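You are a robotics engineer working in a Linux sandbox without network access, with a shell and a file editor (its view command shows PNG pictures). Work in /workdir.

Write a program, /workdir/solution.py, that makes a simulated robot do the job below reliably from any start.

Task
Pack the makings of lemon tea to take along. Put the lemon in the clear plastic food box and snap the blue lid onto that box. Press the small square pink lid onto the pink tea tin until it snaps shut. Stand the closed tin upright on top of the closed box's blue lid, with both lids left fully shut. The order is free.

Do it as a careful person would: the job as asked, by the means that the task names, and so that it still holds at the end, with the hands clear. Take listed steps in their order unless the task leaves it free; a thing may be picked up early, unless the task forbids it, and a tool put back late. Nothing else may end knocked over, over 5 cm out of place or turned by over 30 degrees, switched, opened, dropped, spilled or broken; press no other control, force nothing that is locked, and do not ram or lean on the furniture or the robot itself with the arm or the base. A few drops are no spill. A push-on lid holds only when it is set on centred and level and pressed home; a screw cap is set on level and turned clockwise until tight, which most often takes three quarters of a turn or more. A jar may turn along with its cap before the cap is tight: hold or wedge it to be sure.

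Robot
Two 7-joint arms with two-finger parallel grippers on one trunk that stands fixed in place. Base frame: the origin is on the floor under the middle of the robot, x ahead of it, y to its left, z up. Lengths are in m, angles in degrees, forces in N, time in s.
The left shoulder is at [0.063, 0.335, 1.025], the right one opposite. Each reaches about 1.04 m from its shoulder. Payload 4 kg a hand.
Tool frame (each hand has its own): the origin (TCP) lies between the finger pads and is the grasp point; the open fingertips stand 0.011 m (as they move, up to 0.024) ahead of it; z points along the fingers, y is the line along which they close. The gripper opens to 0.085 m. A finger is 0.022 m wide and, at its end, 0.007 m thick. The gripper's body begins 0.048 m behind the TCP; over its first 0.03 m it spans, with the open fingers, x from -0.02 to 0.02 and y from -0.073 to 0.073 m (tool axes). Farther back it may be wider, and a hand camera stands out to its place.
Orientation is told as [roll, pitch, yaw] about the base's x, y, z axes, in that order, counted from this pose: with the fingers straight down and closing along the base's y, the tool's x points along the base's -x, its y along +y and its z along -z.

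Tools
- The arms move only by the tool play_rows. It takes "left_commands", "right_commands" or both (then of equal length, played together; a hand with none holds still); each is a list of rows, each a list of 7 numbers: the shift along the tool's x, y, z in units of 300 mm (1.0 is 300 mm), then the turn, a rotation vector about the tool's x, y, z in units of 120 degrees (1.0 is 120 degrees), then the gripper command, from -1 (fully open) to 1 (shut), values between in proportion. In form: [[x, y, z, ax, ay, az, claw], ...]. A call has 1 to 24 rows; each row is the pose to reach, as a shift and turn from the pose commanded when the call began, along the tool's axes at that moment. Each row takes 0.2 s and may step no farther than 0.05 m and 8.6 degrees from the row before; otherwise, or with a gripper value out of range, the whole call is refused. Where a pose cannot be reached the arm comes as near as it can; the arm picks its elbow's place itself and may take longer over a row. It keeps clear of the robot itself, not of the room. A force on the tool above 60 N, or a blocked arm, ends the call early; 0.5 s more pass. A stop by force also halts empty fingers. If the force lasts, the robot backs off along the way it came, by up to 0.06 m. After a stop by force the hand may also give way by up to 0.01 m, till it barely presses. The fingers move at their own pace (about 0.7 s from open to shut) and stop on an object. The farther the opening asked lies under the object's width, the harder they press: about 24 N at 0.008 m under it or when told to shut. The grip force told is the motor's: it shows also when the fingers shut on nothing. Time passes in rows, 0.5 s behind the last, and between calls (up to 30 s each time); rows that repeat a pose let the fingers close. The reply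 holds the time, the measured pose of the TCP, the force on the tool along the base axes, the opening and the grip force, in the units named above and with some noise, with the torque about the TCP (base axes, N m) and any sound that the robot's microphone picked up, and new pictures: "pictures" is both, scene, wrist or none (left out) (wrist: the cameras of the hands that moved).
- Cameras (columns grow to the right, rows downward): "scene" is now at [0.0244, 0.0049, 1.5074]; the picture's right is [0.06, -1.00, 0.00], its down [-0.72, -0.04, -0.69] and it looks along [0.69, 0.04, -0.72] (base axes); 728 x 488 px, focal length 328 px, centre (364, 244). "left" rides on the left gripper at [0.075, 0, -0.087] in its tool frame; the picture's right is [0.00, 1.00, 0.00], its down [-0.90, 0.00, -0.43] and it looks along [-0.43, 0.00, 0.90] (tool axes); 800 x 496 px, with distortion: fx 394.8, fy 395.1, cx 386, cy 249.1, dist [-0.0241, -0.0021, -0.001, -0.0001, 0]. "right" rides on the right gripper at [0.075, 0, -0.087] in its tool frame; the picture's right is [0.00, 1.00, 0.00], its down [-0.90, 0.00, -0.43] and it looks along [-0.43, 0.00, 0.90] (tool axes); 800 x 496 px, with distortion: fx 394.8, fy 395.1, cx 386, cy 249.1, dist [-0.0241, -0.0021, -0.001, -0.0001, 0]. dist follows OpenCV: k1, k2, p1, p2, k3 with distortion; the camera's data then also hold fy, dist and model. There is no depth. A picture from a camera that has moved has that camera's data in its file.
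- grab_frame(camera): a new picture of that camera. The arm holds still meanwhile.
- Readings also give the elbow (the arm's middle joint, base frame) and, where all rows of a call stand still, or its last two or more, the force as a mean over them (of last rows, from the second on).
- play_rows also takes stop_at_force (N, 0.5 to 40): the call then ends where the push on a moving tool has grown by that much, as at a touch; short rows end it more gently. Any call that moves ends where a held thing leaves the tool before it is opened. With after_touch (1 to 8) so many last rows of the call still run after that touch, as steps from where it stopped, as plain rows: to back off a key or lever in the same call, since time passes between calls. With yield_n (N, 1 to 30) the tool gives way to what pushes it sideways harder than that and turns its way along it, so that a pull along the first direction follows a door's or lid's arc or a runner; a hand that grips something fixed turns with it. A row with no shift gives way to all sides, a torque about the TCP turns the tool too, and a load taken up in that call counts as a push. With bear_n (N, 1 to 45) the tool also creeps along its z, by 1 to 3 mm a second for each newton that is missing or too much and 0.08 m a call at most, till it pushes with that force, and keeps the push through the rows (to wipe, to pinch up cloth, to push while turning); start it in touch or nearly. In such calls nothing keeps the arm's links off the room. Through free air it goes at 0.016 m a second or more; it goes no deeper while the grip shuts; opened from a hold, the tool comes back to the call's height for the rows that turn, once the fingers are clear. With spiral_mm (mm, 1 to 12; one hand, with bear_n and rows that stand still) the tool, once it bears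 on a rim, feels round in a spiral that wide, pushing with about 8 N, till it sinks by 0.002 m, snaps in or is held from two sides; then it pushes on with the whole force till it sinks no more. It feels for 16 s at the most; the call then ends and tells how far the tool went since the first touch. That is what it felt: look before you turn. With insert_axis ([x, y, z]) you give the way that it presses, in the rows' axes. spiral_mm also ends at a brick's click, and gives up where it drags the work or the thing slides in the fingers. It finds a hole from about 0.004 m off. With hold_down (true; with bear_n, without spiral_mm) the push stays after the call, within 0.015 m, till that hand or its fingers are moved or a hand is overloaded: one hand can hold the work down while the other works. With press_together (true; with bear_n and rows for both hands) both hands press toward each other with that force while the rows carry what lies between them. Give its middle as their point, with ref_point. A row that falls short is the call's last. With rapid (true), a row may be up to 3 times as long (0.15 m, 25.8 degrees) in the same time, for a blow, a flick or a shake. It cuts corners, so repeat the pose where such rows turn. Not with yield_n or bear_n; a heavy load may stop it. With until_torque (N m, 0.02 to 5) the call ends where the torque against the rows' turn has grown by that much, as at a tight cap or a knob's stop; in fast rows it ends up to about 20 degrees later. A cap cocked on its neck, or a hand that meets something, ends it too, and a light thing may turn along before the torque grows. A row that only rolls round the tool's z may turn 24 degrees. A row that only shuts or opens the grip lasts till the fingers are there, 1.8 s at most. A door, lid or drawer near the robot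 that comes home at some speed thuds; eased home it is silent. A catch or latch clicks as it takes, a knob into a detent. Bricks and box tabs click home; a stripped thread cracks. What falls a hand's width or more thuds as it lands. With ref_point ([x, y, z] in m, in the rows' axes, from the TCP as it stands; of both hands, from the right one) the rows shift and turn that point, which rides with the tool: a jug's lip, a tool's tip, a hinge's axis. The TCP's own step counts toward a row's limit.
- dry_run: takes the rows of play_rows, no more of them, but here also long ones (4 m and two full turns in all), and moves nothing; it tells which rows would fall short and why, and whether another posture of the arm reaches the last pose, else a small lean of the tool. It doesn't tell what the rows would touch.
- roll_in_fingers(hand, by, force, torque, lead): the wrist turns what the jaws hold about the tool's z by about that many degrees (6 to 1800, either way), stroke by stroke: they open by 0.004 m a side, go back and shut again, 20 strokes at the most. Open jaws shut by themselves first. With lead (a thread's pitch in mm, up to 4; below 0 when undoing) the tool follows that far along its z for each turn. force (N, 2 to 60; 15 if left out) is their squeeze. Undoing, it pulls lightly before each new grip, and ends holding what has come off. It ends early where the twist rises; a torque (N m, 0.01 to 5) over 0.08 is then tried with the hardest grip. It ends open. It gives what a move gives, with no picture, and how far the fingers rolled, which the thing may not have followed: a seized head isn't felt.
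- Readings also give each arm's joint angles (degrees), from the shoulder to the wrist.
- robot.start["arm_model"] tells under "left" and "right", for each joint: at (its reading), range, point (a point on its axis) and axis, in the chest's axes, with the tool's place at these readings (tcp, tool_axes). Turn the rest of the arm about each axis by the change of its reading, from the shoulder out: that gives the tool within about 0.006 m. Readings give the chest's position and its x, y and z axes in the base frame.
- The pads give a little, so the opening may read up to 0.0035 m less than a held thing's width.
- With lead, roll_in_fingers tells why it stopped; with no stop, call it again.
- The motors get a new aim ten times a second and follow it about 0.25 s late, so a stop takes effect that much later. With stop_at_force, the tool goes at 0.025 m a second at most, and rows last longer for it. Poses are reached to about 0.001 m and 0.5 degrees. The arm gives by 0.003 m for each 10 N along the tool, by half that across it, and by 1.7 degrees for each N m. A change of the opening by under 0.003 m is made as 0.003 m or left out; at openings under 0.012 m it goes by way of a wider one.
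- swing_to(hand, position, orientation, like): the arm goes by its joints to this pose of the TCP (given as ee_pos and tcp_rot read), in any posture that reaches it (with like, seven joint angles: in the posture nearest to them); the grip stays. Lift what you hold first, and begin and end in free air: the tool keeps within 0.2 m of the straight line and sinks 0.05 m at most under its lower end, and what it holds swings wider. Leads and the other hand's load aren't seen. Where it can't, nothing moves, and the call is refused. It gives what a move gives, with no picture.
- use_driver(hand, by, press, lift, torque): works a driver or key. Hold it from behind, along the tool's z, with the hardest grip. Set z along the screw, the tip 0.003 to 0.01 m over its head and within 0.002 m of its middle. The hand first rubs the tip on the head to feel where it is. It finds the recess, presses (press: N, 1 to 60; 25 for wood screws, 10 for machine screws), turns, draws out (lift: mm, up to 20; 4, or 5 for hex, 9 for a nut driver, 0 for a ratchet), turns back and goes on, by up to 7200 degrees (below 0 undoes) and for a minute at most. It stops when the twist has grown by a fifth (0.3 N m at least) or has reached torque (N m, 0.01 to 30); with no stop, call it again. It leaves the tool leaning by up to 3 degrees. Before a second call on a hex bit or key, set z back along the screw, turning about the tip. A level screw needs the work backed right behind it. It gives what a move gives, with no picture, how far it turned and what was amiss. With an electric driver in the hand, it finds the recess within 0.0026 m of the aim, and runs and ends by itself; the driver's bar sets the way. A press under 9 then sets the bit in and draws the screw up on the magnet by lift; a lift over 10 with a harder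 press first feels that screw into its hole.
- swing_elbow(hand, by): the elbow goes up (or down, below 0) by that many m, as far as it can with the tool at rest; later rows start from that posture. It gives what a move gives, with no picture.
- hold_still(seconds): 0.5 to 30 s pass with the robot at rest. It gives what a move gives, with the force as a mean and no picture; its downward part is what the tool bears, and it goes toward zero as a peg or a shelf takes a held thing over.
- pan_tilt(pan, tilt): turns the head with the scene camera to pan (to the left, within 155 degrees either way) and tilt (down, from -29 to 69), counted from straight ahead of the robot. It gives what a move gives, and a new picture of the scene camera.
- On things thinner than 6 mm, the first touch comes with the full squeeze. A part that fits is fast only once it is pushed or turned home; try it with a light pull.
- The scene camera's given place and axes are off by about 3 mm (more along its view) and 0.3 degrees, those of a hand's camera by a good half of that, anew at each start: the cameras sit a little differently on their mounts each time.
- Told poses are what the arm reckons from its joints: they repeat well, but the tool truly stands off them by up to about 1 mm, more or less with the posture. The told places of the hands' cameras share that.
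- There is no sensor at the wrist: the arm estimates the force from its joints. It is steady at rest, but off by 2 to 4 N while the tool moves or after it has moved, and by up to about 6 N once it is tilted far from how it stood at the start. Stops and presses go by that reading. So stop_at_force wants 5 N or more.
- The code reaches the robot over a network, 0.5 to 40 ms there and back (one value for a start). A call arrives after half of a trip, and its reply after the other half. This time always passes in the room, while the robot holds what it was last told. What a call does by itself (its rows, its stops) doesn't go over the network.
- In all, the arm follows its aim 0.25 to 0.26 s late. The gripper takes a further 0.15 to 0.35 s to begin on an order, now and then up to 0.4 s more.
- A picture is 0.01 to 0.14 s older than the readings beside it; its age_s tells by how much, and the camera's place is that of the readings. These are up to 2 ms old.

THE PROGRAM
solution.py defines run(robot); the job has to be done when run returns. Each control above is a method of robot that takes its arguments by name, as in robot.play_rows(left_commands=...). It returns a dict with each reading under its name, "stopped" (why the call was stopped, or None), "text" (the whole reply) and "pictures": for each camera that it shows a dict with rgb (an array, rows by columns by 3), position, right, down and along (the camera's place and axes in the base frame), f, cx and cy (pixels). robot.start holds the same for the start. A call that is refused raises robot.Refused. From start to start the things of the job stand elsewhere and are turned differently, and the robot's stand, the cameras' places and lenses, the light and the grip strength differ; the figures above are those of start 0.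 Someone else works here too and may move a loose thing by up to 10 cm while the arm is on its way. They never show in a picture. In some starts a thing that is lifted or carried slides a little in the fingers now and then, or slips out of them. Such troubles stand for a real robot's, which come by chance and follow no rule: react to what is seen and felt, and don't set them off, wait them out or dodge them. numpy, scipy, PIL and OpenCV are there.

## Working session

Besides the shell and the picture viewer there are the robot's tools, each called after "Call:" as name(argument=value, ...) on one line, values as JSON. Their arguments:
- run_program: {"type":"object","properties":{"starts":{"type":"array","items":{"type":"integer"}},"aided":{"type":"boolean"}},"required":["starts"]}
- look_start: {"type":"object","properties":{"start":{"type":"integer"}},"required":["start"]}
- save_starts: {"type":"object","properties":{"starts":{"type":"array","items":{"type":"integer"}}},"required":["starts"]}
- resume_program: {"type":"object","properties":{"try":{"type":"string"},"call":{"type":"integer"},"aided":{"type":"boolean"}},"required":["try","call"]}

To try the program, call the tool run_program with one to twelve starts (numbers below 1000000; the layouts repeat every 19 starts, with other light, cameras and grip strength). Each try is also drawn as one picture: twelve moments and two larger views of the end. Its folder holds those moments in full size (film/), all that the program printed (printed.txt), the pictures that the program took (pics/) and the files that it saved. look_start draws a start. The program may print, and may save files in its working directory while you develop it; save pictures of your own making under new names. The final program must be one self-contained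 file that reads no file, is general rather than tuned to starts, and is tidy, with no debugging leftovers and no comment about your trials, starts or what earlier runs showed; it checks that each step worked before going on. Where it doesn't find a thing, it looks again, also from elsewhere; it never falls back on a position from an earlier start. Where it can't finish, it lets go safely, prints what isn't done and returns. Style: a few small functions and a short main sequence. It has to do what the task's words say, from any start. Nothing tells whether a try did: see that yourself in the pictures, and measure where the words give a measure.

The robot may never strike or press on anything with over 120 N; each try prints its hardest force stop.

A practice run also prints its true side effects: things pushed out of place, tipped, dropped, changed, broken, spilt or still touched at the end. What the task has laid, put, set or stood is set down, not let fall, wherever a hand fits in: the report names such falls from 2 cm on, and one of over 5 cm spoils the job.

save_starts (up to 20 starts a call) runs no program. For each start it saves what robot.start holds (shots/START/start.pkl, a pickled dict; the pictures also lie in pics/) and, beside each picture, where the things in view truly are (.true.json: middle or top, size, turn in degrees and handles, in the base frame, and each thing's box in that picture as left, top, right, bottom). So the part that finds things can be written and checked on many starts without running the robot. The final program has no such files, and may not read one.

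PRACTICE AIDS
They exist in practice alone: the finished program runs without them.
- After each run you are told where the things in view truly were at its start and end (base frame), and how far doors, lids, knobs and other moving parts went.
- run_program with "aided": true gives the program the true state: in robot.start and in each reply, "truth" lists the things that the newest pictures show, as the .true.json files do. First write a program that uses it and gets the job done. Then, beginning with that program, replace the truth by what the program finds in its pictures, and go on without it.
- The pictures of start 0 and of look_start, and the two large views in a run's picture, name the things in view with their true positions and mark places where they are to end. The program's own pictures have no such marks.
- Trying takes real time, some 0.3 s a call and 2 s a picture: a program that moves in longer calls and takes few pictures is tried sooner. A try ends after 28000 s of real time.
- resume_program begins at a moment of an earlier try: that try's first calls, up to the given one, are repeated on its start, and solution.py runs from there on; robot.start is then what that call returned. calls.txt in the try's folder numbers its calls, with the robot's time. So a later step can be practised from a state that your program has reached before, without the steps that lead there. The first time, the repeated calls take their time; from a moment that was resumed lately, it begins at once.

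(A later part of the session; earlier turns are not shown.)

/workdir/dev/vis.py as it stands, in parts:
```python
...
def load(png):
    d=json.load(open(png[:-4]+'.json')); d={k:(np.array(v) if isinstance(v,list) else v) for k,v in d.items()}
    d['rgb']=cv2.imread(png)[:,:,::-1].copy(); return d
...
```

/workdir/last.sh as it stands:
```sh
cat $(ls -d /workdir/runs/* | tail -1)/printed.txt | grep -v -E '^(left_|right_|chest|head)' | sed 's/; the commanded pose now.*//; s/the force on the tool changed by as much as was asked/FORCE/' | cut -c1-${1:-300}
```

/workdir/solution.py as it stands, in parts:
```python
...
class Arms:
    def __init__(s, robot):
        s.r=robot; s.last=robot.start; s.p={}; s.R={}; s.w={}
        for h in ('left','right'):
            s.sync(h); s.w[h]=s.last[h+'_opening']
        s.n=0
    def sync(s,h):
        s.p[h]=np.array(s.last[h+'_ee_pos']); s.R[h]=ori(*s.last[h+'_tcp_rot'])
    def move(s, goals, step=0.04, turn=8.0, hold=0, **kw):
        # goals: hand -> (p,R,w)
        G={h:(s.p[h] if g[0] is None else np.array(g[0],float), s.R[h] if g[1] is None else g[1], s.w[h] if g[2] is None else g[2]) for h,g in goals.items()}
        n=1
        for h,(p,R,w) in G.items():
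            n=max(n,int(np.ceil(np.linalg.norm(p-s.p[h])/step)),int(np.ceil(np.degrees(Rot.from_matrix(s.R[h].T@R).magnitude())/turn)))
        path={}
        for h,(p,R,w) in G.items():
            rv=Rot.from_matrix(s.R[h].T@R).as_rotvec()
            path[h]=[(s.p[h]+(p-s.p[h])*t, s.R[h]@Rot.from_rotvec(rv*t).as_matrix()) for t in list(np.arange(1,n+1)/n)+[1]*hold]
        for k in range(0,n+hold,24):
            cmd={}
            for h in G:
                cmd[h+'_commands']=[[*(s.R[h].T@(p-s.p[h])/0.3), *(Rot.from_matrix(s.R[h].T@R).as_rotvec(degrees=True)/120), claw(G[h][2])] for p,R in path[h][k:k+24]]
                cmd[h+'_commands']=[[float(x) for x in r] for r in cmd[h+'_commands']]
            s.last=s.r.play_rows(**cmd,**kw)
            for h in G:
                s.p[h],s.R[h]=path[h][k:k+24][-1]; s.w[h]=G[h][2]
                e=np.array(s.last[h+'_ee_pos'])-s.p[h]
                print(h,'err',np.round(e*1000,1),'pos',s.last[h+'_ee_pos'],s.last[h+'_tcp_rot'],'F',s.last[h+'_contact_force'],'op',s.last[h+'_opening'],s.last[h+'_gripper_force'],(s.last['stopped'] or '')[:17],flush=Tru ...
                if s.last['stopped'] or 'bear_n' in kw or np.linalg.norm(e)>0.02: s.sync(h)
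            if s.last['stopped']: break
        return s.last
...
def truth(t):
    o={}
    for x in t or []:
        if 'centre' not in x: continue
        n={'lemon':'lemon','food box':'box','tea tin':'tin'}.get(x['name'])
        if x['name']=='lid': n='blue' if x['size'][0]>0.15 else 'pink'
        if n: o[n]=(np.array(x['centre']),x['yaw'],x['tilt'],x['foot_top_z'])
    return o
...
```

```bash
cd /workdir; ./last.sh | grep -E "OFF|TRUE|stopped|^[0-9]|heard"
```

```text
   TRUE {'blue': ([0.72, -0.25, 0.859], -90.0, 0, [0.85, 0.867])}
   TRUE {'blue': ([0.659, 0.017, 0.851], 30.0, 0, [0.843, 0.86]), 'box': ([0.659, 0.016, 0.791], 30.0, 0, [0.76, 0.823])}
OFF (0.004, 0) [ 0.69817474 -0.03528329  0.86251009]
right err [-0.2  0.2 14.6] pos [0.698, -0.0351, 0.8571] [0.0, 15.0, -150.2] F [-0.5, 1.6, 1.1] op 0.0118 36.7 stopped in row 11
   TRUE {'blue': ([0.663, 0.018, 0.827], 30.0, 4, [0.812, 0.841]), 'box': ([0.659, 0.016, 0.791], 30.0, 0, [0.76, 0.823])}
OFF (0.003, 0) [ 0.69730872 -0.03578329  0.86251009]
right err [ 0.3  0.4 14.7] pos [0.6976, -0.0354, 0.8572] [0.0, 15.1, -149.6] F [-0.4, -2.3, 1.4] op 0.0118 36.3 stopped in row 11
   TRUE {'blue': ([0.662, 0.017, 0.827], 30.0, 4, [0.812, 0.841]), 'box': ([0.659, 0.016, 0.791], 30.0, 0, [0.76, 0.823])}
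OFF (0.002, 0) [ 0.69644269 -0.03628329  0.86251009]
right err [-0.7 -0.8 14.1] pos [0.6957, -0.0371, 0.8566] [0.0, 15.1, -150.2] F [0.0, -1.4, 0.3] op 0.0118 36.9 stopped in row 11
   TRUE {'blue': ([0.66, 0.016, 0.827], 30.0, 4, [0.812, 0.843]), 'box': ([0.659, 0.016, 0.791], 30.0, 0, [0.76, 0.823])}
OFF (0.001, 0) [ 0.69557667 -0.03678329  0.86251009]
right err [ 1.1  0.3 14.7] pos [0.6967, -0.0365, 0.8572] [0.0, 14.8, -150.2] F [0.6, 1.4, 2.6] op 0.0118 36.6 stopped in row 11
   TRUE {'blue': ([0.661, 0.017, 0.828], 30.0, 4, [0.812, 0.844]), 'box': ([0.659, 0.016, 0.791], 30.0, 0, [0.76, 0.823])}
OFF (-0.003, 0) [ 0.69211257 -0.03878329  0.86251009]
right err [-0.5  0.2 14.7] pos [0.6916, -0.0386, 0.8572] [0.0, 15.0, -149.7] F [0.9, 0.4, 1.5] op 0.0118 37.2 stopped in row 11
   TRUE {'blue': ([0.656, 0.015, 0.827], 30.0, 4, [0.812, 0.842]), 'box': ([0.659, 0.016, 0.791], 30.0, 0, [0.76, 0.823])}
OFF (-0.002, 0) [ 0.69297859 -0.03828329  0.86251009]
right err [-0.5 -0.6 14.9] pos [0.6925, -0.0389, 0.8574] [0.0, 14.8, -150.2] F [-0.6, 0.8, 1.6] op 0.0118 36.7 stopped in row 11
   TRUE {'blue': ([0.657, 0.015, 0.827], 30.0, 4, [0.812, 0.842]), 'box': ([0.659, 0.016, 0.791], 30.0, 0, [0.76, 0.823])}
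OFF (-0.001, 0) [ 0.69384462 -0.03778329  0.86251009]
right err [ 0.7  0.9 10.9] pos [0.6945, -0.0369, 0.8534] [0.2, 15.2, -149.6] F [-0.5, 0.6, 3.2] op 0.0118 36.7 stopped in row 14
   TRUE {'blue': ([0.659, 0.016, 0.823], 30.0, 0, [0.814, 0.831]), 'box': ([0.659, 0.016, 0.791], 30.0, 0, [0.76, 0.823])}
OFF (0, 0.003) [ 0.69321064 -0.03468521  0.86251009]
right err [ 0.3 -0.1 19.3] pos [0.6935, -0.0348, 0.8618] [-0.2, 15.2, -150.2] F [-0.1, -0.4, -0.1] op 0.0118 37.0 stopped in row 10
   TRUE {'blue': ([0.658, 0.018, 0.831], 30.0, 0, [0.823, 0.839]), 'box': ([0.658, 0.015, 0.791], 30.0, 0, [0.76, 0.823])}
OFF (0, 0.002) [ 0.69371064 -0.03555123  0.86251009]
right err [ 0.2  0.4 19.4] pos [0.6939, -0.0352, 0.8619] [0.1, 14.9, -150.2] F [-0.6, 1.5, 1.6] op 0.0118 36.4 stopped in row 11
   TRUE {'blue': ([0.659, 0.018, 0.831], 30.0, 0, [0.822, 0.84]), 'box': ([0.658, 0.015, 0.791], 30.0, 0, [0.76, 0.823])}
OFF (0, -0.003) [ 0.69621064 -0.03988136  0.86251009]
right err [ 0.1 -0.1 14.6] pos [0.6963, -0.04, 0.8571] [-0.2, 15.0, -149.9] F [1.5, 1.8, 2.3] op 0.0118 37.1 stopped in row 11
   TRUE {'blue': ([0.66, 0.013, 0.831], 30.0, 5, [0.814, 0.848]), 'box': ([0.658, 0.015, 0.791], 30.0, 0, [0.76, 0.823])}
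OFF (0, -0.002) [ 0.69571064 -0.03901534  0.86251009]
right err [-0.3 -0.1 10.2] pos [0.6954, -0.0391, 0.8527] [-0.3, 15.0, -149.9] F [1.0, 0.5, 2.4] op 0.0118 37.4 stopped in row 13
   TRUE {'blue': ([0.659, 0.014, 0.827], 31.0, 4, [0.812, 0.842]), 'box': ([0.658, 0.015, 0.791], 30.0, 0, [0.76, 0.823])}
OFF (0, 0) [ 0.69471064 -0.03728329  0.86251009]
right err [ 0.6 -0.3 19.4] pos [0.6953, -0.0376, 0.8619] [0.2, 15.0, -150.2] F [0.1, 0.3, 1.8] op 0.0118 37.5 stopped in row 8 
   TRUE {'blue': ([0.66, 0.016, 0.834], 30.0, 3, [0.822, 0.847]), 'box': ([0.658, 0.015, 0.791], 30.0, 0, [0.76, 0.823])}
   TRUE {'blue': ([0.66, 0.016, 0.827], 30.0, 4, [0.812, 0.841]), 'box': ([0.658, 0.014, 0.791], 30.0, 0, [0.76, 0.823])}
right err [-0.6  0.9 24.1] pos [0.6622, 0.0191, 0.8572] [0.2, 14.9, -149.7] F [-0.7, 0.7, 2.4] op 0.0 26.7 stopped in row 15
   TRUE {'blue': ([0.661, 0.016, 0.827], 30.0, 4, [0.812, 0.841]), 'box': ([0.658, 0.014, 0.791], 30.0, 0, [0.76, 0.823])}
10 []
   TRUE {'blue': ([0.663, 0.017, 0.826], 30.0, 4, [0.812, 0.841]), 'box': ([0.658, 0.014, 0.791], 30.0, 0, [0.76, 0.823])}
20 []
   TRUE {'blue': ([0.666, 0.019, 0.826], 30.0, 4, [0.812, 0.841]), 'box': ([0.658, 0.014, 0.791], 30.0, 0, [0.76, 0.823])}
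30 []
   TRUE {'blue': ([0.671, 0.022, 0.826], 30.0, 4, [0.811, 0.841]), 'box': ([0.658, 0.015, 0.791], 30.0, 0, [0.76, 0.823])}
40 []
   TRUE {'blue': ([0.673, 0.023, 0.826], 30.0, 4, [0.811, 0.841]), 'box': ([0.658, 0.015, 0.791], 30.0, 0, [0.76, 0.823])}
45 []
   TRUE {'blue': ([0.675, 0.024, 0.826], 30.0, 4, [0.811, 0.841]), 'box': ([0.659, 0.015, 0.791], 30.0, 0, [0.76, 0.823])}
   TRUE {'blue': ([0.663, 0.017, 0.827], 30.0, 4, [0.812, 0.841]), 'box': ([0.658, 0.014, 0.791], 30.0, 0, [0.76, 0.823])}
```

```bash
cd /workdir; cat > dev/p1_geometry.py <<'E'
"""Pack a lemon in a food box, shut the box and a tea tin, and stand the tin on the box."""
from collections import namedtuple
from itertools import product

import cv2
import numpy as np
from scipy import ndimage
from scipy.optimize import least_squares
from scipy.spatial.transform import Rotation

# A thing's frame lies at the middle of its foot, x along its length, z up. Lengths in m.
Thing = namedtuple("Thing", "name length width height corner")
LEMON = Thing("lemon", 0.080, 0.058, 0.057, 0.028)
BOX = Thing("food box", 0.192, 0.132, 0.063, 0.022)
TIN = Thing("tea tin", 0.074, 0.074, 0.113, 0.012)
BLUE = Thing("blue lid", 0.200, 0.140, 0.017, 0.026)
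PINK = Thing("pink lid", 0.082, 0.082, 0.018, 0.012)
VESSEL = {BLUE: BOX, PINK: TIN}
SKIRT = {BLUE: 0.009, PINK: 0.014}      # how far a loose lid sinks over the vessel's rim
PANEL = {BLUE: 0.013, PINK: 0.018}      # height of a lid's middle over its foot
RIDGE = 0.012                           # width of the blue lid's raised edge
TABLE = 0.760

OPEN = 0.085
WRIST = 0.3095                          # from the wrist's centre to the TCP
REACH = 0.718                           # from the shoulder to the wrist, elbow slightly bent
SHOULDER = {"left": np.array([0.063, 0.335, 1.025]), "right": np.array([0.063, -0.335, 1.025])}


class Setback(Exception):
    """A step did not work out and has to be tried anew."""


# ---------------------------------------------------------------- geometry

def shift(x=0.0, y=0.0, z=0.0):
    pose = np.eye(4)
    pose[:3, 3] = x, y, z
    return pose


def turn(x=0.0, y=0.0, z=0.0):
    """The pose turned by a rotation vector in degrees."""
    pose = np.eye(4)
    pose[:3, :3] = cv2.Rodrigues(np.radians([x, y, z]))[0]
    return pose


def inv(pose):
    return np.linalg.inv(pose)


def apply(pose, points):
    return np.asarray(points) @ pose[:3, :3].T + pose[:3, 3]


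def rotvec(pose):
    return Rotation.from_matrix(pose[:3, :3]).as_rotvec(degrees=True)


def yaw_of(pose):
    return np.degrees(np.arctan2(pose[1, 0], pose[0, 0]))


def tilt_of(pose):
    return np.degrees(np.arccos(min(abs(pose[2, 2]), 1.0)))


def apart(a, b):
    return np.linalg.norm(a[:3, 3] - b[:3, 3])


def blend(a, b, share):
    step = inv(a) @ b
    return a @ shift(*step[:3, 3] * share) @ turn(*rotvec(step) * share)


def at_height(pose, z):
    return shift(z=z - pose[2, 3]) @ pose


def pointing(heading, pitch=0.0):
    """Fingers down and camera toward the heading, then the fingers swung that way by pitch."""
    return turn(z=heading) @ turn(y=-pitch) @ turn(x=180)


def ring(length, width, corner, z, count=120):
    """Evenly spaced points round a rounded rectangle, and their outward normals."""
    angles = np.concatenate([np.linspace(k, k + 1, 12) for k in range(4)] + [[4]]) * np.pi / 2
    signs = np.repeat([(1, 1), (-1, 1), (-1, -1), (1, -1), (1, 1)], [12, 12, 12, 12, 1], axis=0)
    line = signs * (length / 2 - corner, width / 2 - corner) + corner * np.c_[np.cos(angles), np.sin(angles)]
    way = np.r_[0, np.cumsum(np.linalg.norm(np.diff(line, axis=0), axis=1))]
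    marks = (np.arange(count) + 0.5) / count * way[-1]
    x, y, angle = (np.interp(marks, way, values) for values in (*line.T, angles))
    return np.c_[x, y, np.full(count, z)], np.c_[np.cos(angle), np.sin(angle), np.zeros(count)]


def fingertip(opening):
    """How far the fingertips stand ahead of the TCP."""
    return np.sqrt(0.0575 ** 2 - (opening / 2 - 0.0055) ** 2) - 0.033


E
cat > dev/p2_hand.py <<'E'
# ---------------------------------------------------------------- the hands

class Hand:
    """One arm: keeps the commanded pose and turns poses in the base frame into rows."""

    def __init__(self, robot, side):
        self.robot, self.side, self.reply = robot, side, robot.start
        self.shoulder = SHOULDER[side]
        self.aim, self.asked = self.pose, OPEN
        self.lens = View(robot.start["pictures"][side])
        self.mount = inv(self.pose) @ self.lens.pose
        self.mount_error = np.eye(4)
        self.load = self.load_pose = None

    @property
    def pose(self):
        pose = shift(*self.reply[self.side + "_ee_pos"])
        pose[:3, :3] = Rotation.from_euler("xyz", self.reply[self.side + "_tcp_rot"], degrees=True).as_matrix()
        return pose @ turn(y=180)

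    @property
    def opening(self):
        return self.reply[self.side + "_opening"]

    @property
    def force(self):
        return np.array(self.reply[self.side + "_contact_force"])

    def bearing(self, pose):
        x, y = pose[:2, 3] - self.shoulder[:2]
        return np.degrees(np.arctan2(y, x))

    def strain(self, pose):
        """How awkward a tool pose is for this arm; infinite where it cannot be taken."""
        arm = apply(pose, (0, 0, -WRIST)) - self.shoulder
        span = np.linalg.norm(arm)
        twist = abs((yaw_of(pose) - self.bearing(pose) + 180) % 360 - 180)
        if span > REACH or twist > 135 or arm @ pose[:3, 2] < -0.55 * span:
            return np.inf
        return (twist / 120) ** 2 + (tilt_of(pose) / 35) ** 2 + (max(span - 0.67, 0) / 0.05) ** 2

    def path(self, goals, step):
        poses = [self.aim]
        for goal in goals:
            start = poses[-1]
            angle = np.linalg.norm(rotvec(inv(start) @ goal))
            count = int(max(apart(start, goal) / step, angle / min(8.0, 600 * step))) + 1
            poses += [blend(start, goal, (k + 1) / count) for k in range(count)]
        return poses[1:]

    def play(self, poses, **options):
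        steps = [inv(self.aim) @ pose for pose in poses]
        rows = [np.r_[s[:3, 3] / 0.3, rotvec(s) / 120, 1 - 2 * self.asked / OPEN].tolist() for s in steps]
        self.reply = self.robot.play_rows(**{self.side + "_commands": rows}, **options)
        reached = self.pose
        if self.reply["stopped"]:
            self.aim = min(self.path(poses, 0.0005), key=lambda pose: mismatch(pose, reached))
        else:
            self.aim = poses[-1]

    def move(self, *goals, step=0.04, feel=None):
        """Go through the poses. With feel (N), stop at a touch and return whether there was one."""
        poses = self.path(goals, step)
        for first in range(0, len(poses), 24):
            self.play(poses[first:first + 24], **({"stop_at_force": feel} if feel else {}))
            error = mismatch(self.aim, self.pose)
            self.aim = blend(self.aim, self.pose, 1.0 if error > 0.004 else 0.15)
            if self.load and abs(self.opening - GRIP[self.load]) > GRIP_PLAY[self.load]:
                lost, self.load = self.load, None
                raise Setback(f"the {lost.name} slipped out of the fingers")
            if self.reply["stopped"] and feel:
                return True
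            if self.reply["stopped"] or error > 0.015:
                raise Setback(f"the {self.side} arm did not get where it was sent")
        return False

    def grip(self, opening):
        self.asked = opening
        self.play([self.aim])

    def travel(self, goal, height):
        """Go to a pose by way of a safe height."""
        rise, fall = (at_height(pose, max(pose[2, 3], height)) for pose in (self.aim, goal))
        swing = (yaw_of(rise) + yaw_of(fall)) / 2 - yaw_of(blend(rise, fall, 0.5))
        middle = blend(rise, fall, 0.5)
        if abs(swing) > 90:
            middle = shift(*middle[:3, 3]) @ pointing((yaw_of(rise) + yaw_of(fall)) / 2)
        self.move(rise, self.drawn_in(middle), fall, goal)

    def drawn_in(self, pose):
        """The pose, pulled level toward the shoulder as far as the arm's length demands."""
        arm = apply(pose, (0, 0, -WRIST)) - self.shoulder
        share = np.sqrt(REACH ** 2 - arm[2] ** 2) / np.linalg.norm(arm[:2])
        return shift(*arm[:2] * min(share - 1, 0)) @ pose

    def blind_spots(self):
        """Where in its picture the hand's camera sees only the fingers or what they hold."""
        half, tip = self.opening / 2, fingertip(self.opening)
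        parts = []
        for side in (-1, 1):
            parts.append([(x, side * (half + y), tip - z)
                          for x, y, z in product((-0.012, 0.012), (0, 0.009), (0, 0.04))])
            parts.append([(x, side * (half + y), tip - z) for x in (-0.015, 0.015)
                          for y, z in ((0.007, 0.015), (0.014, 0.015), (0.036, 0.055), (0.036, 0.07), (-0.012, 0.06))])
        if self.load:
            parts.append(apply(self.load_pose, hull(self.load)))
        mask = np.zeros(self.lens.rgb.shape[:2], np.uint8)
        for part in parts:
            pixels = self.lens.pixels(apply(inv(self.mount), part))
            cv2.fillConvexPoly(mask, cv2.convexHull(pixels.astype(np.int32)), 1)
        return cv2.dilate(mask, np.ones((13, 13), np.uint8)) > 0

    def look(self):
        picture = self.robot.grab_frame(camera=self.side)["pictures"][self.side]
        return View(picture, self.mount_error, self.blind_spots())


def mismatch(a, b):
    """The distance of two poses, a degree counted as a millimetre."""
    return apart(a, b) + 0.001 * np.linalg.norm(rotvec(inv(a) @ b))


def hull(thing):
    if thing is LEMON:
        return np.vstack([ring(thing.length * np.cos(a), thing.width * np.cos(a), thing.corner * np.cos(a),
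                               thing.height / 2 * (1 + np.sin(a)), 16)[0] for a in np.linspace(-1.3, 1.3, 7)])
    return np.vstack([ring(thing.length, thing.width, thing.corner, z, 40)[0] for z in (0, thing.height)])


GRIP = {LEMON: 0.057, BLUE: 0.012, PINK: 0.082}
GRIP_PLAY = {LEMON: 0.012, BLUE: 0.004, PINK: 0.004}


E
cat > dev/p3_view.py <<'E'
class View:
    """A picture with its camera."""

    def __init__(self, picture, mount_error=np.eye(4), blind=None):
        self.rgb = picture["rgb"]
        self.blind = np.zeros(self.rgb.shape[:2], bool) if blind is None else blind
        told = shift(*picture["position"])
        told[:3, :3] = Rotation.from_matrix(np.c_[picture["right"], picture["down"], picture["along"]]).as_matrix()
        self.pose = told @ mount_error
        self.focal = np.array([picture["f"], picture.get("fy", picture["f"])])
        self.centre = np.array([picture["cx"], picture["cy"]])
        self.dist = picture.get("dist", np.zeros(5))

    def pixels(self, points):
        """Where points given in the camera's frame appear."""
        depth = np.maximum(points[..., 2], 1e-3)
        x, y = np.clip(points[..., 0] / depth, -2, 2), np.clip(points[..., 1] / depth, -2, 2)
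        k1, k2, p1, p2, k3 = self.dist
        r = x * x + y * y
        gain = 1 + r * (k1 + r * (k2 + r * k3)) + 2 * (p1 * y + p2 * x)
        return np.stack([x * gain + p2 * r, y * gain + p1 * r], -1) * self.focal + self.centre

    def project(self, points):
        return self.pixels(apply(inv(self.pose), points))


def in_sight(blind, pixels):
    column, row = np.moveaxis(np.round(pixels).astype(int), -1, 0)
    inside = (column > 4) & (column < blind.shape[1] - 5) & (row > 4) & (row < blind.shape[0] - 5)
    return inside & ~blind[row * inside, column * inside]


E
cat > dev/p4_plan.py <<'E'
# ---------------------------------------------------------------- choosing poses

def gripper_balls(opening):
    """Balls (x, y, z, radius in the tool's frame) that fill out fingers, body, wrist and camera."""
    half, tip = opening / 2, fingertip(opening)
    balls = [(0, 0, z, 0.046) for z in (-0.11, -0.14, -0.18, -0.22, -0.26)]
    balls += [(0.08, 0, -0.097, 0.032), (0, 0, -0.07, 0.024)]
    for side in (-1, 1):
        balls += [(x, side * (half + 0.004), tip - 0.005, 0.006) for x in (-0.007, 0.007)]
        balls += [(0, side * (half + 0.002), tip - 0.022, 0.013), (0, side * (half + 0.007), tip - 0.04, 0.016),
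                  (0, side * (half + 0.012), tip - 0.062, 0.02), (0, side * 0.045, -0.08, 0.026),
                  (0.06, side * 0.03, -0.17, 0.03)]
    return np.array(balls)


def distance_to(thing, pose, points):
    """From points to a thing; the food box counts as hollow."""
    local = apply(inv(pose), points)
    over = np.abs(local[:, :2]) - (thing.length / 2 - thing.corner, thing.width / 2 - thing.corner)
    beside = np.linalg.norm(np.maximum(over, 0), axis=1) + np.minimum(over.max(axis=1), 0) - thing.corner
    if thing is BOX:
        beside = np.abs(beside + 0.005) - 0.005
    above = local[:, 2] - thing.height
    return np.hypot(np.maximum(beside, 0), np.maximum(above, 0)) + np.minimum(np.maximum(beside, above), 0)


def crowding(tool, opening, obstacles):
    """A cost that grows steeply as the gripper comes within 2 cm of the obstacles."""
    balls = gripper_balls(opening)
    centres = apply(tool, balls[:, :3])
    gaps = [(distance_to(thing, pose, centres) - balls[:, 3]).min() for thing, pose in obstacles.items()]
    return sum((max(0.02 - gap, 0) / 0.008) ** 3 for gap in gaps)


def tips_at(point, attitude, opening):
    """The tool pose whose fingers' lowest edge lies at the point."""
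    edge = -0.011 * np.clip(attitude[2, 0] / 0.08, -1, 1)
    return shift(*point) @ attitude @ shift(x=-edge, z=-fingertip(opening))


PITCHES = (-10, 0, 8, 15, 20, 25, 30, 35, 40, 45, 52)


def blue_grips():
    """Pinches of the raised edge, as (cost, tool pose in the lid's frame)."""
    for heading, side, pitch in product((0, 90, 180, 270), (-1, 1), PITCHES):
        across = (BLUE.length if heading % 180 else BLUE.width) / 2 - RIDGE / 2
        grip = tips_at((0, side * across, PANEL[BLUE]), pointing(0, pitch), RIDGE)
        yield (1.5 if heading % 180 else 0) + (pitch / 30) ** 2, turn(z=heading) @ grip


def pink_grips(depth):
    """Grips across the lid, the fingertips that far under its top."""
    for heading, pitch in product((0, 90, 180, 270), PITCHES):
        behind = -0.010 * np.sign(pitch) * max(1 - abs(pitch) / 40, 0)
        yield 0, turn(z=heading) @ tips_at((behind, 0, PINK.height - depth), pointing(0, pitch), PINK.width)


def lemon_grips():
    for heading, pitch, roll in product((0, 180), PITCHES, (-24, -16, -8, 0, 8, 16, 24)):
        yield (roll / 20) ** 2, shift(z=LEMON.height / 2) @ turn(x=roll) @ pointing(heading, pitch) @ shift(z=-0.006)


def seats(lid, vessel_pose):
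    """The poses in which a lid sits loosely on its vessel."""
    seat = vessel_pose @ shift(z=VESSEL[lid].height - SKIRT[lid])
    return [seat @ turn(z=angle) for angle in range(0, 360, 90 if lid is PINK else 180)]


def any_way_round(pose):
    return [pose @ turn(z=angle) for angle in range(0, 360, 15)]


def effort(hand, tool, opening, obstacles, rise):
    """The cost of working at a tool pose and of coming down on it from that much higher."""
    cost = hand.strain(shift(z=rise) @ tool) + hand.strain(tool)
    return cost + crowding(tool, opening, obstacles) if np.isfinite(cost) else cost


def cheapest(options, failure):
    """The choice with the least finite cost among (cost, choice) pairs."""
    cost, choice = min(options, key=lambda option: option[0], default=(np.inf, None))
    if not np.isfinite(cost):
        raise Setback(failure)
    return choice


def viewpoint(hand, thing, pose, near=None):
    """A tool pose from which the hand sees a thing's top: from overhead, or turned like and close to near."""
    top = apply(pose, (0, 0, thing.height))
    rim = apply(pose, ring(thing.length + 0.02, thing.width + 0.02, thing.corner, thing.height, 24)[0])
    blind, options = hand.blind_spots(), []
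    if near is None:
        for pitch, height in product((12, 18, 24, 30, 36, 42), (0.19, 0.23, 0.27)):
            tool = pointing(hand.bearing(pose), pitch)
            tool = shift(*top + (0, 0, height) - apply(tool, hand.mount[:3, 3])) @ tool
            tool = at_height(tool, max(tool[2, 3], TABLE + 0.16))
            drawn = shift(x=-1e-4) @ hand.drawn_in(tool)
            options.append((20 * apart(tool, drawn) + 3 * height, drawn))
    else:
        for x, y, z in product(np.arange(-0.15, 0.16, 0.03), np.arange(-0.15, 0.16, 0.03), (0, 0.03, 0.06)):
            options.append((8 * np.hypot(x, y) + 15 * z, shift(x, y, z) @ near))
    return cheapest([(cost + 0.3 * hand.strain(tool)
                      - 6 * in_sight(blind, hand.lens.pixels(apply(inv(tool @ hand.mount), rim))).mean(), tool)
                     for cost, tool in options], f"the {thing.name} is too far off to look at")


E
cat > dev/a1.py <<'E'
import pickle, time
LOG=open('log.txt','w')
def log(*a): print(*a,file=LOG,flush=True)
def fmt(p): return f"{np.round(p[:3,3],4).tolist()} yaw {yaw_of(p):.1f} tilt {tilt_of(p):.1f}"
class Spy:
    def __init__(s,r):
        s.r=r; s.start=r.start; s.Refused=r.Refused; s.n=0; s.T={}; s.raw={}; s.eat(r.start); s.meta=[]
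    def eat(s,r):
        for x in r.get('truth') or []:
            if 'centre' not in x: continue
            n={'lemon':LEMON,'food box':BOX,'tea tin':TIN}.get(x['name'])
            if x['name']=='lid': n=BLUE if max(x['size'])>0.15 else PINK
            if n:
                raw=(x['centre'],x.get('yaw'),x.get('tilt'),x['foot_top_z'])
                if s.raw.get(n.name)!=raw: log('      TRUE',n.name,*raw)
                s.raw[n.name]=raw
                s.T[n]=shift(*x['centre'])@turn(z=x.get('yaw',0))@shift(z=-n.height/2+0.0003)
    def __getattr__(s,k):
        def f(**kw):
            r=getattr(s.r,k)(**kw); s.n+=1
            if k=='play_rows':
                h='left' if 'left_commands' in kw else 'right'
                ex=[l[:150].replace('the force on the tool changed by as much as was asked; the commanded pose now lies on the row','FORCE')[:110] for l in r['text'].split('\n') if not l.startswith(('left_','right_','chest','head p','time','left j','right j'))]
                log(f"  {s.n} t{r['time_s']} {h[0]} n{len(kw[h+'_commands'])}",r[h+'_ee_pos'],r[h+'_tcp_rot'],'F',r[h+'_contact_force'],'op',r[h+'_opening'],[int(j) for j in r[h+'_joint angles']],*ex)
            else: log(f'  {s.n}',k,kw)
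            s.eat(r); return r
        return f
def run(robot):
    robot=Spy(robot); H={s:Hand(robot,s) for s in ('left','right')}; T=robot.T
    def look(h,tag):
        v=h.look(); robot.meta.append(dict(n=robot.n,side=h.side,tag=tag,truth=dict(robot.raw),tool=h.pose,cam=v.pose,opening=h.opening,load=h.load and h.load.name,load_pose=h.load_pose))
        pickle.dump(robot.meta,open('meta.pkl','wb'))
    def rest(h): return shift(0.50,0.55 if h.side=='left' else -0.55,1.05)@pointing(0,20)
    def take(side):
        for h in H.values():
            if h.side!=side and apart(h.aim,rest(h))>0.01: h.travel(rest(h),0.95)
        return H[side]
    for h in H.values():
        y=0.33 if h.side=='left' else -0.18
        h.move(shift(0.5,h.shoulder[1],1.06)@pointing(90),shift(0.66,y,1.08)@pointing(0,30)); look(h,'survey')
    def others(*ex): return {t:p for t,p in T.items() if t not in ex}
    def inspect(h,t,tag=''):
        h.travel(viewpoint(h,t,T[t]),0.92); look(h,'top '+t.name+tag)
    def fetch(t,grips,goals,target,op,op2,ex,clear):
        for attempt in range(4):
          try:
            t0=time.time(); opts=[]
            for h in H.values():
                for c,g in grips:
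                    c+=effort(h,T[t]@g,op,others(t,*ex),clear-T[t][2,3])
                    if np.isfinite(c): opts.append((c+min(effort(h,q@g,op2,others(t,*ex,*([] if t is LEMON else [target,LEMON])),clear-q[2,3]) for q in goals()),(h,g)))
            h,g=cheapest(opts,'no grip'); log('PLAN',t.name,h.side,min(o[0] for o in opts),fmt(T[t]@g),time.time()-t0)
            take(h.side); p=T[t]; h.asked=OPEN
            inspect(h,t)
            if apart(p,T[t])>0.005: raise Setback('moved')
            h.asked=op; h.travel(shift(z=0.035 if t is not LEMON else 0.05)@T[t]@g,0.92); look(h,'hover '+t.name)
            if apart(p,T[t])>0.005: raise Setback('moved')
            h.move(T[t]@g,step=0.005,feel=7); h.grip(0); look(h,'gripped '+t.name)
            if abs(h.opening-GRIP[t])>GRIP_PLAY[t]: raise Setback('missed')
            h.load=t; h.load_pose=inv(h.pose)@T[t]
            def goal(): return cheapest([(effort(h,q@g,op2,others(t,*ex,*([] if t is LEMON else [target,LEMON])),clear-q[2,3]),q) for q in goals()],'no goal')
            near=at_height(goal(),clear)@g
            h.travel(viewpoint(h,target,T[target],near),near[2,3]); look(h,'carry '+target.name)
            near=at_height(goal(),clear)@g
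            h.move(near); look(h,'over '+target.name)
            if t is not LEMON: h.load_pose=inv(h.pose)@T[t]
            return h,goal()
          except Setback as e:
            log('SETBACK',e); print('SETBACK',e); h.load=None; robot.hold_still(seconds=1); look(h,'setback'); h.grip(OPEN); h.move(h.drawn_in(at_height(h.aim,0.95))); look(h,'setback'); inspect(h,t,' again')
        raise Setback('gave up')
    def hook(h,lid,seat):
        g=inv(h.load_pose); v=VESSEL[lid]
        sx,sy=[1 if a>=0 else -1 for a in g[:2,3]]
        d=0.008; A=np.array([sx*v.length/2,sy*v.width/2,0])
        tilt=shift(*A)@turn(x=-sy*np.degrees(d/v.width),y=sx*np.degrees(d/v.length))@shift(*-A)
        def at(off,z,t=tilt): return seat@shift(sx*off,sy*off,SKIRT[lid]+z)@t@g
        h.move(at(0.004,0.008),step=0.02)
        h.move(at(0.004,-0.0055),at(-0.002,-0.0055),at(-0.002,-0.0055,np.eye(4)),step=0.002,feel=10)
        touched=h.move(at(-0.001,-0.007,np.eye(4)),at(-0.001,-SKIRT[lid]-0.004,np.eye(4)),step=0.002,feel=6)
        log('HOOK',lid.name,touched,round((h.pose@h.load_pose)[2,3]-seat[2,3],4)); look(h,'seated '+lid.name)
        h.load=None; h.grip(0.03 if lid is BLUE else OPEN); h.move(shift(z=0.03)@h.aim); h.asked=OPEN
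        inspect(h,lid,' loose')
        pt=apply(T[lid],(0,0,PANEL[lid]))
        q=cheapest([(effort(h,q,0,others(lid,v,LEMON),0.03),q) for q in [tips_at(pt,pointing(h.bearing(T[lid])+a,p),0) for a in (-60,-30,0,30,60) for p in PITCHES]],'no press')
        h.asked=0; h.travel(shift(z=0.012)@q,0.92)
        h.move(shift(z=-0.008)@q,step=0.002,feel=6); z0=h.pose[2,3]; a0=h.aim
        snap=False
        for k in range(16):
            h.play([shift(z=-0.0015)@h.aim,shift(z=-0.003)@h.aim])
            snap='snap' in h.reply['text']
            if snap or np.linalg.norm(h.force)>47: break
        print(lid.name,'touch',round(z0-q[2,3],4),'snap',snap,k,round(h.force[2]),round(h.pose[2,3]-z0,4))
        h.move(a0,shift(z=0.03)@q,step=0.01); h.asked=OPEN; inspect(h,lid,' shut')
    try:
        take(None); robot.pan_tilt(pan=5,tilt=45)
        inspect(take('right'),BOX); inspect(take('left'),TIN)
        h,q=fetch(LEMON,list(lemon_grips()),lambda:any_way_round(T[BOX]@shift(z=0.004)),BOX,OPEN,0.07,[],0.885)
        q=q@inv(h.load_pose); h.move(shift(z=0.03)@q,step=0.02); h.move(shift(z=-0.01)@q,step=0.004,feel=6); h.load=None; h.grip(0.07); h.move(shift(z=0.08)@h.aim,step=0.02); h.asked=OPEN; inspect(h,BOX,' filled')
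        h,q=fetch(BLUE,list(blue_grips()),lambda:seats(BLUE,T[BOX]),BOX,0.035,0.03,[],0.89); hook(h,BLUE,q)
        h,q=fetch(PINK,list(pink_grips(0.0165)),lambda:seats(PINK,T[TIN]),TIN,OPEN,OPEN,[],0.89); hook(h,PINK,q)
        h,q=fetch(PINK,list(pink_grips(0.026)),lambda:any_way_round(T[BLUE]@shift(z=0.013+0.098)),BLUE,OPEN,OPEN,[TIN],0.845+0.098)
        q=q@inv(h.load_pose); h.move(shift(z=-0.006)@q,step=0.003,feel=6); h.load=None; h.grip(OPEN); h.move(h.aim@shift(z=-0.05),step=0.01); inspect(h,PINK,' stacked')
    except Setback as e: print('FAILED',e)
E
cat dev/p1_geometry.py dev/p3_view.py dev/p2_hand.py dev/p4_plan.py dev/a1.py > solution.py; python3 -c "import ast;ast.parse(open('solution.py').read())"
```

```text
(no output)
```

Call:
run_program(starts=[0,2], aided=true)

```text
start 0: the program crashed; ended at 17 s after 6 calls; force stops 0; side effects: none; picture: runs/006_start0/film.png
truly, at the start (base frame, m): lemon middle [0.775, 0.527, 0.788], turned 41.0 degrees; food box top [0.739, 0.035, 0.764], turned 136.0 degrees; food box middle [0.739, 0.035, 0.791], turned 136.0 degrees; tea tin middle [0.665, 0.242, 0.816], turned 57.0 degrees; lid middle [0.77, -0.25, 0.768], turned -90.0 degrees; lid middle [0.75, 0.35, 0.769], turned -90.0 degrees
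truly, at the end (base frame, m): lemon middle [0.775, 0.527, 0.788], turned 41.0 degrees; food box top [0.739, 0.035, 0.764], turned 136.0 degrees; food box middle [0.739, 0.035, 0.791], turned 136.0 degrees; tea tin middle [0.665, 0.242, 0.816], turned 57.0 degrees; lid middle [0.77, -0.25, 0.768], turned -90.0 degrees; lid middle [0.75, 0.35, 0.769], turned -90.0 degrees
Traceback (most recent call last):
  File "solution.py", line 469, in run
    take(None); robot.pan_tilt(pan=5,tilt=45)
    ~~~~^^^^^^
  File "solution.py", line 411, in take
    return H[side]
           ~^^^^^^
KeyError: None

start 2: the program crashed; ended at 17 s after 6 calls; force stops 0; side effects: none; picture: runs/006_start2/film.png
truly, at the start (base frame, m): lemon middle [0.838, 0.41, 0.788], turned -2.0 degrees; food box top [0.707, -0.117, 0.764], turned 143.0 degrees; food box middle [0.707, -0.117, 0.791], turned 143.0 degrees; tea tin middle [0.86, 0.114, 0.816], turned 53.0 degrees; lid middle [0.77, -0.35, 0.768], turned -90.0 degrees
truly, at the end (base frame, m): lemon middle [0.838, 0.41, 0.788], turned -2.0 degrees; food box top [0.707, -0.117, 0.764], turned 143.0 degrees; food box middle [0.707, -0.117, 0.791], turned 143.0 degrees; tea tin middle [0.86, 0.114, 0.816], turned 53.0 degrees; lid middle [0.77, -0.35, 0.768], turned -90.0 degrees
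Traceback (most recent call last):
  File "solution.py", line 469, in run
    take(None); robot.pan_tilt(pan=5,tilt=45)
    ~~~~^^^^^^
  File "solution.py", line 411, in take
    return H[side]
           ~^^^^^^
KeyError: None
```

```bash
cd /workdir; sed -i 's/return H\[side\]/return H.get(side)/' dev/a1.py; cat dev/p1_geometry.py dev/p3_view.py dev/p2_hand.py dev/p4_plan.py dev/a1.py > solution.py
```

```text
(no output)
```

Call:
run_program(starts=[0,2], aided=true)

```text
start 0: the program ran to its end; ended at 160 s after 109 calls; force stops 0; side effects: none; picture: runs/007_start0/film.png
truly, at the start (base frame, m): lemon middle [0.775, 0.527, 0.788], turned 41.0 degrees; food box top [0.739, 0.035, 0.764], turned 136.0 degrees; food box middle [0.739, 0.035, 0.791], turned 136.0 degrees; tea tin middle [0.665, 0.242, 0.816], turned 57.0 degrees; lid middle [0.77, -0.25, 0.768], turned -90.0 degrees; lid middle [0.75, 0.35, 0.769], turned -90.0 degrees
truly, at the end (base frame, m): food box middle [0.741, 0.034, 0.791], turned 136.0 degrees; tea tin middle [0.741, 0.034, 0.882], turned 61.0 degrees; lid middle [0.741, 0.034, 0.821], turned -44.0 degrees; lid middle [0.741, 0.034, 0.933], turned -119.0 degrees; baked chicken thigh middle [1.05, 0.154, 0.776]
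blue lid touch -0.0008 snap True 8 26 -0.0018
pink lid touch -0.0008 snap True 4 19 -0.0013

start 2: the program ran to its end; ended at 157 s after 108 calls; force stops 0; side effects: tea tin/cap is still touched; picture: runs/007_start2/film.png
truly, at the start (base frame, m): lemon middle [0.838, 0.41, 0.788], turned -2.0 degrees; food box top [0.707, -0.117, 0.764], turned 143.0 degrees; food box middle [0.707, -0.117, 0.791], turned 143.0 degrees; tea tin middle [0.86, 0.114, 0.816], turned 53.0 degrees; lid middle [0.77, -0.35, 0.768], turned -90.0 degrees
truly, at the end (base frame, m): lemon middle [0.716, -0.128, 0.792], turned 13.0 degrees; food box middle [0.709, -0.118, 0.791], turned 143.0 degrees; tea tin middle [0.86, 0.114, 0.816], turned 53.0 degrees; lid middle [0.709, -0.118, 0.821], turned -37.0 degrees; lid middle [0.863, 0.115, 0.893], turned -127.0 degrees; spinach clump middle [0.985, 0.033, 0.769]; baked chicken thigh middle [1.05, 0.054, 0.776]; spinach clump middle [0.991, -0.061, 0.77]; pink serving spoon middle [1.127, 0.124, 0.816], turned 90.0 degrees; spinach clump middle [1.101, 0.014, 0.773]; baked chicken thigh middle [1.136, 0.238, 0.797]; baked chicken thigh middle [1.103, -0.059, 0.775]; foil-lined baking pan middle [1.152, -0.002, 0.788], turned 170.0 degrees; baked chicken thigh middle [1.168, 0.029, 0.776]; flowered plate middle [1.131, 0.303, 0.771], turned -90.0 degrees; spinach clump middle [1.194, -0.06, 0.772]
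SETBACK the blue lid slipped out of the fingers
blue lid touch -0.0006 snap True 9 35 -0.0021
SETBACK the pink lid slipped out of the fingers
FAILED the left arm did not get where it was sent
```

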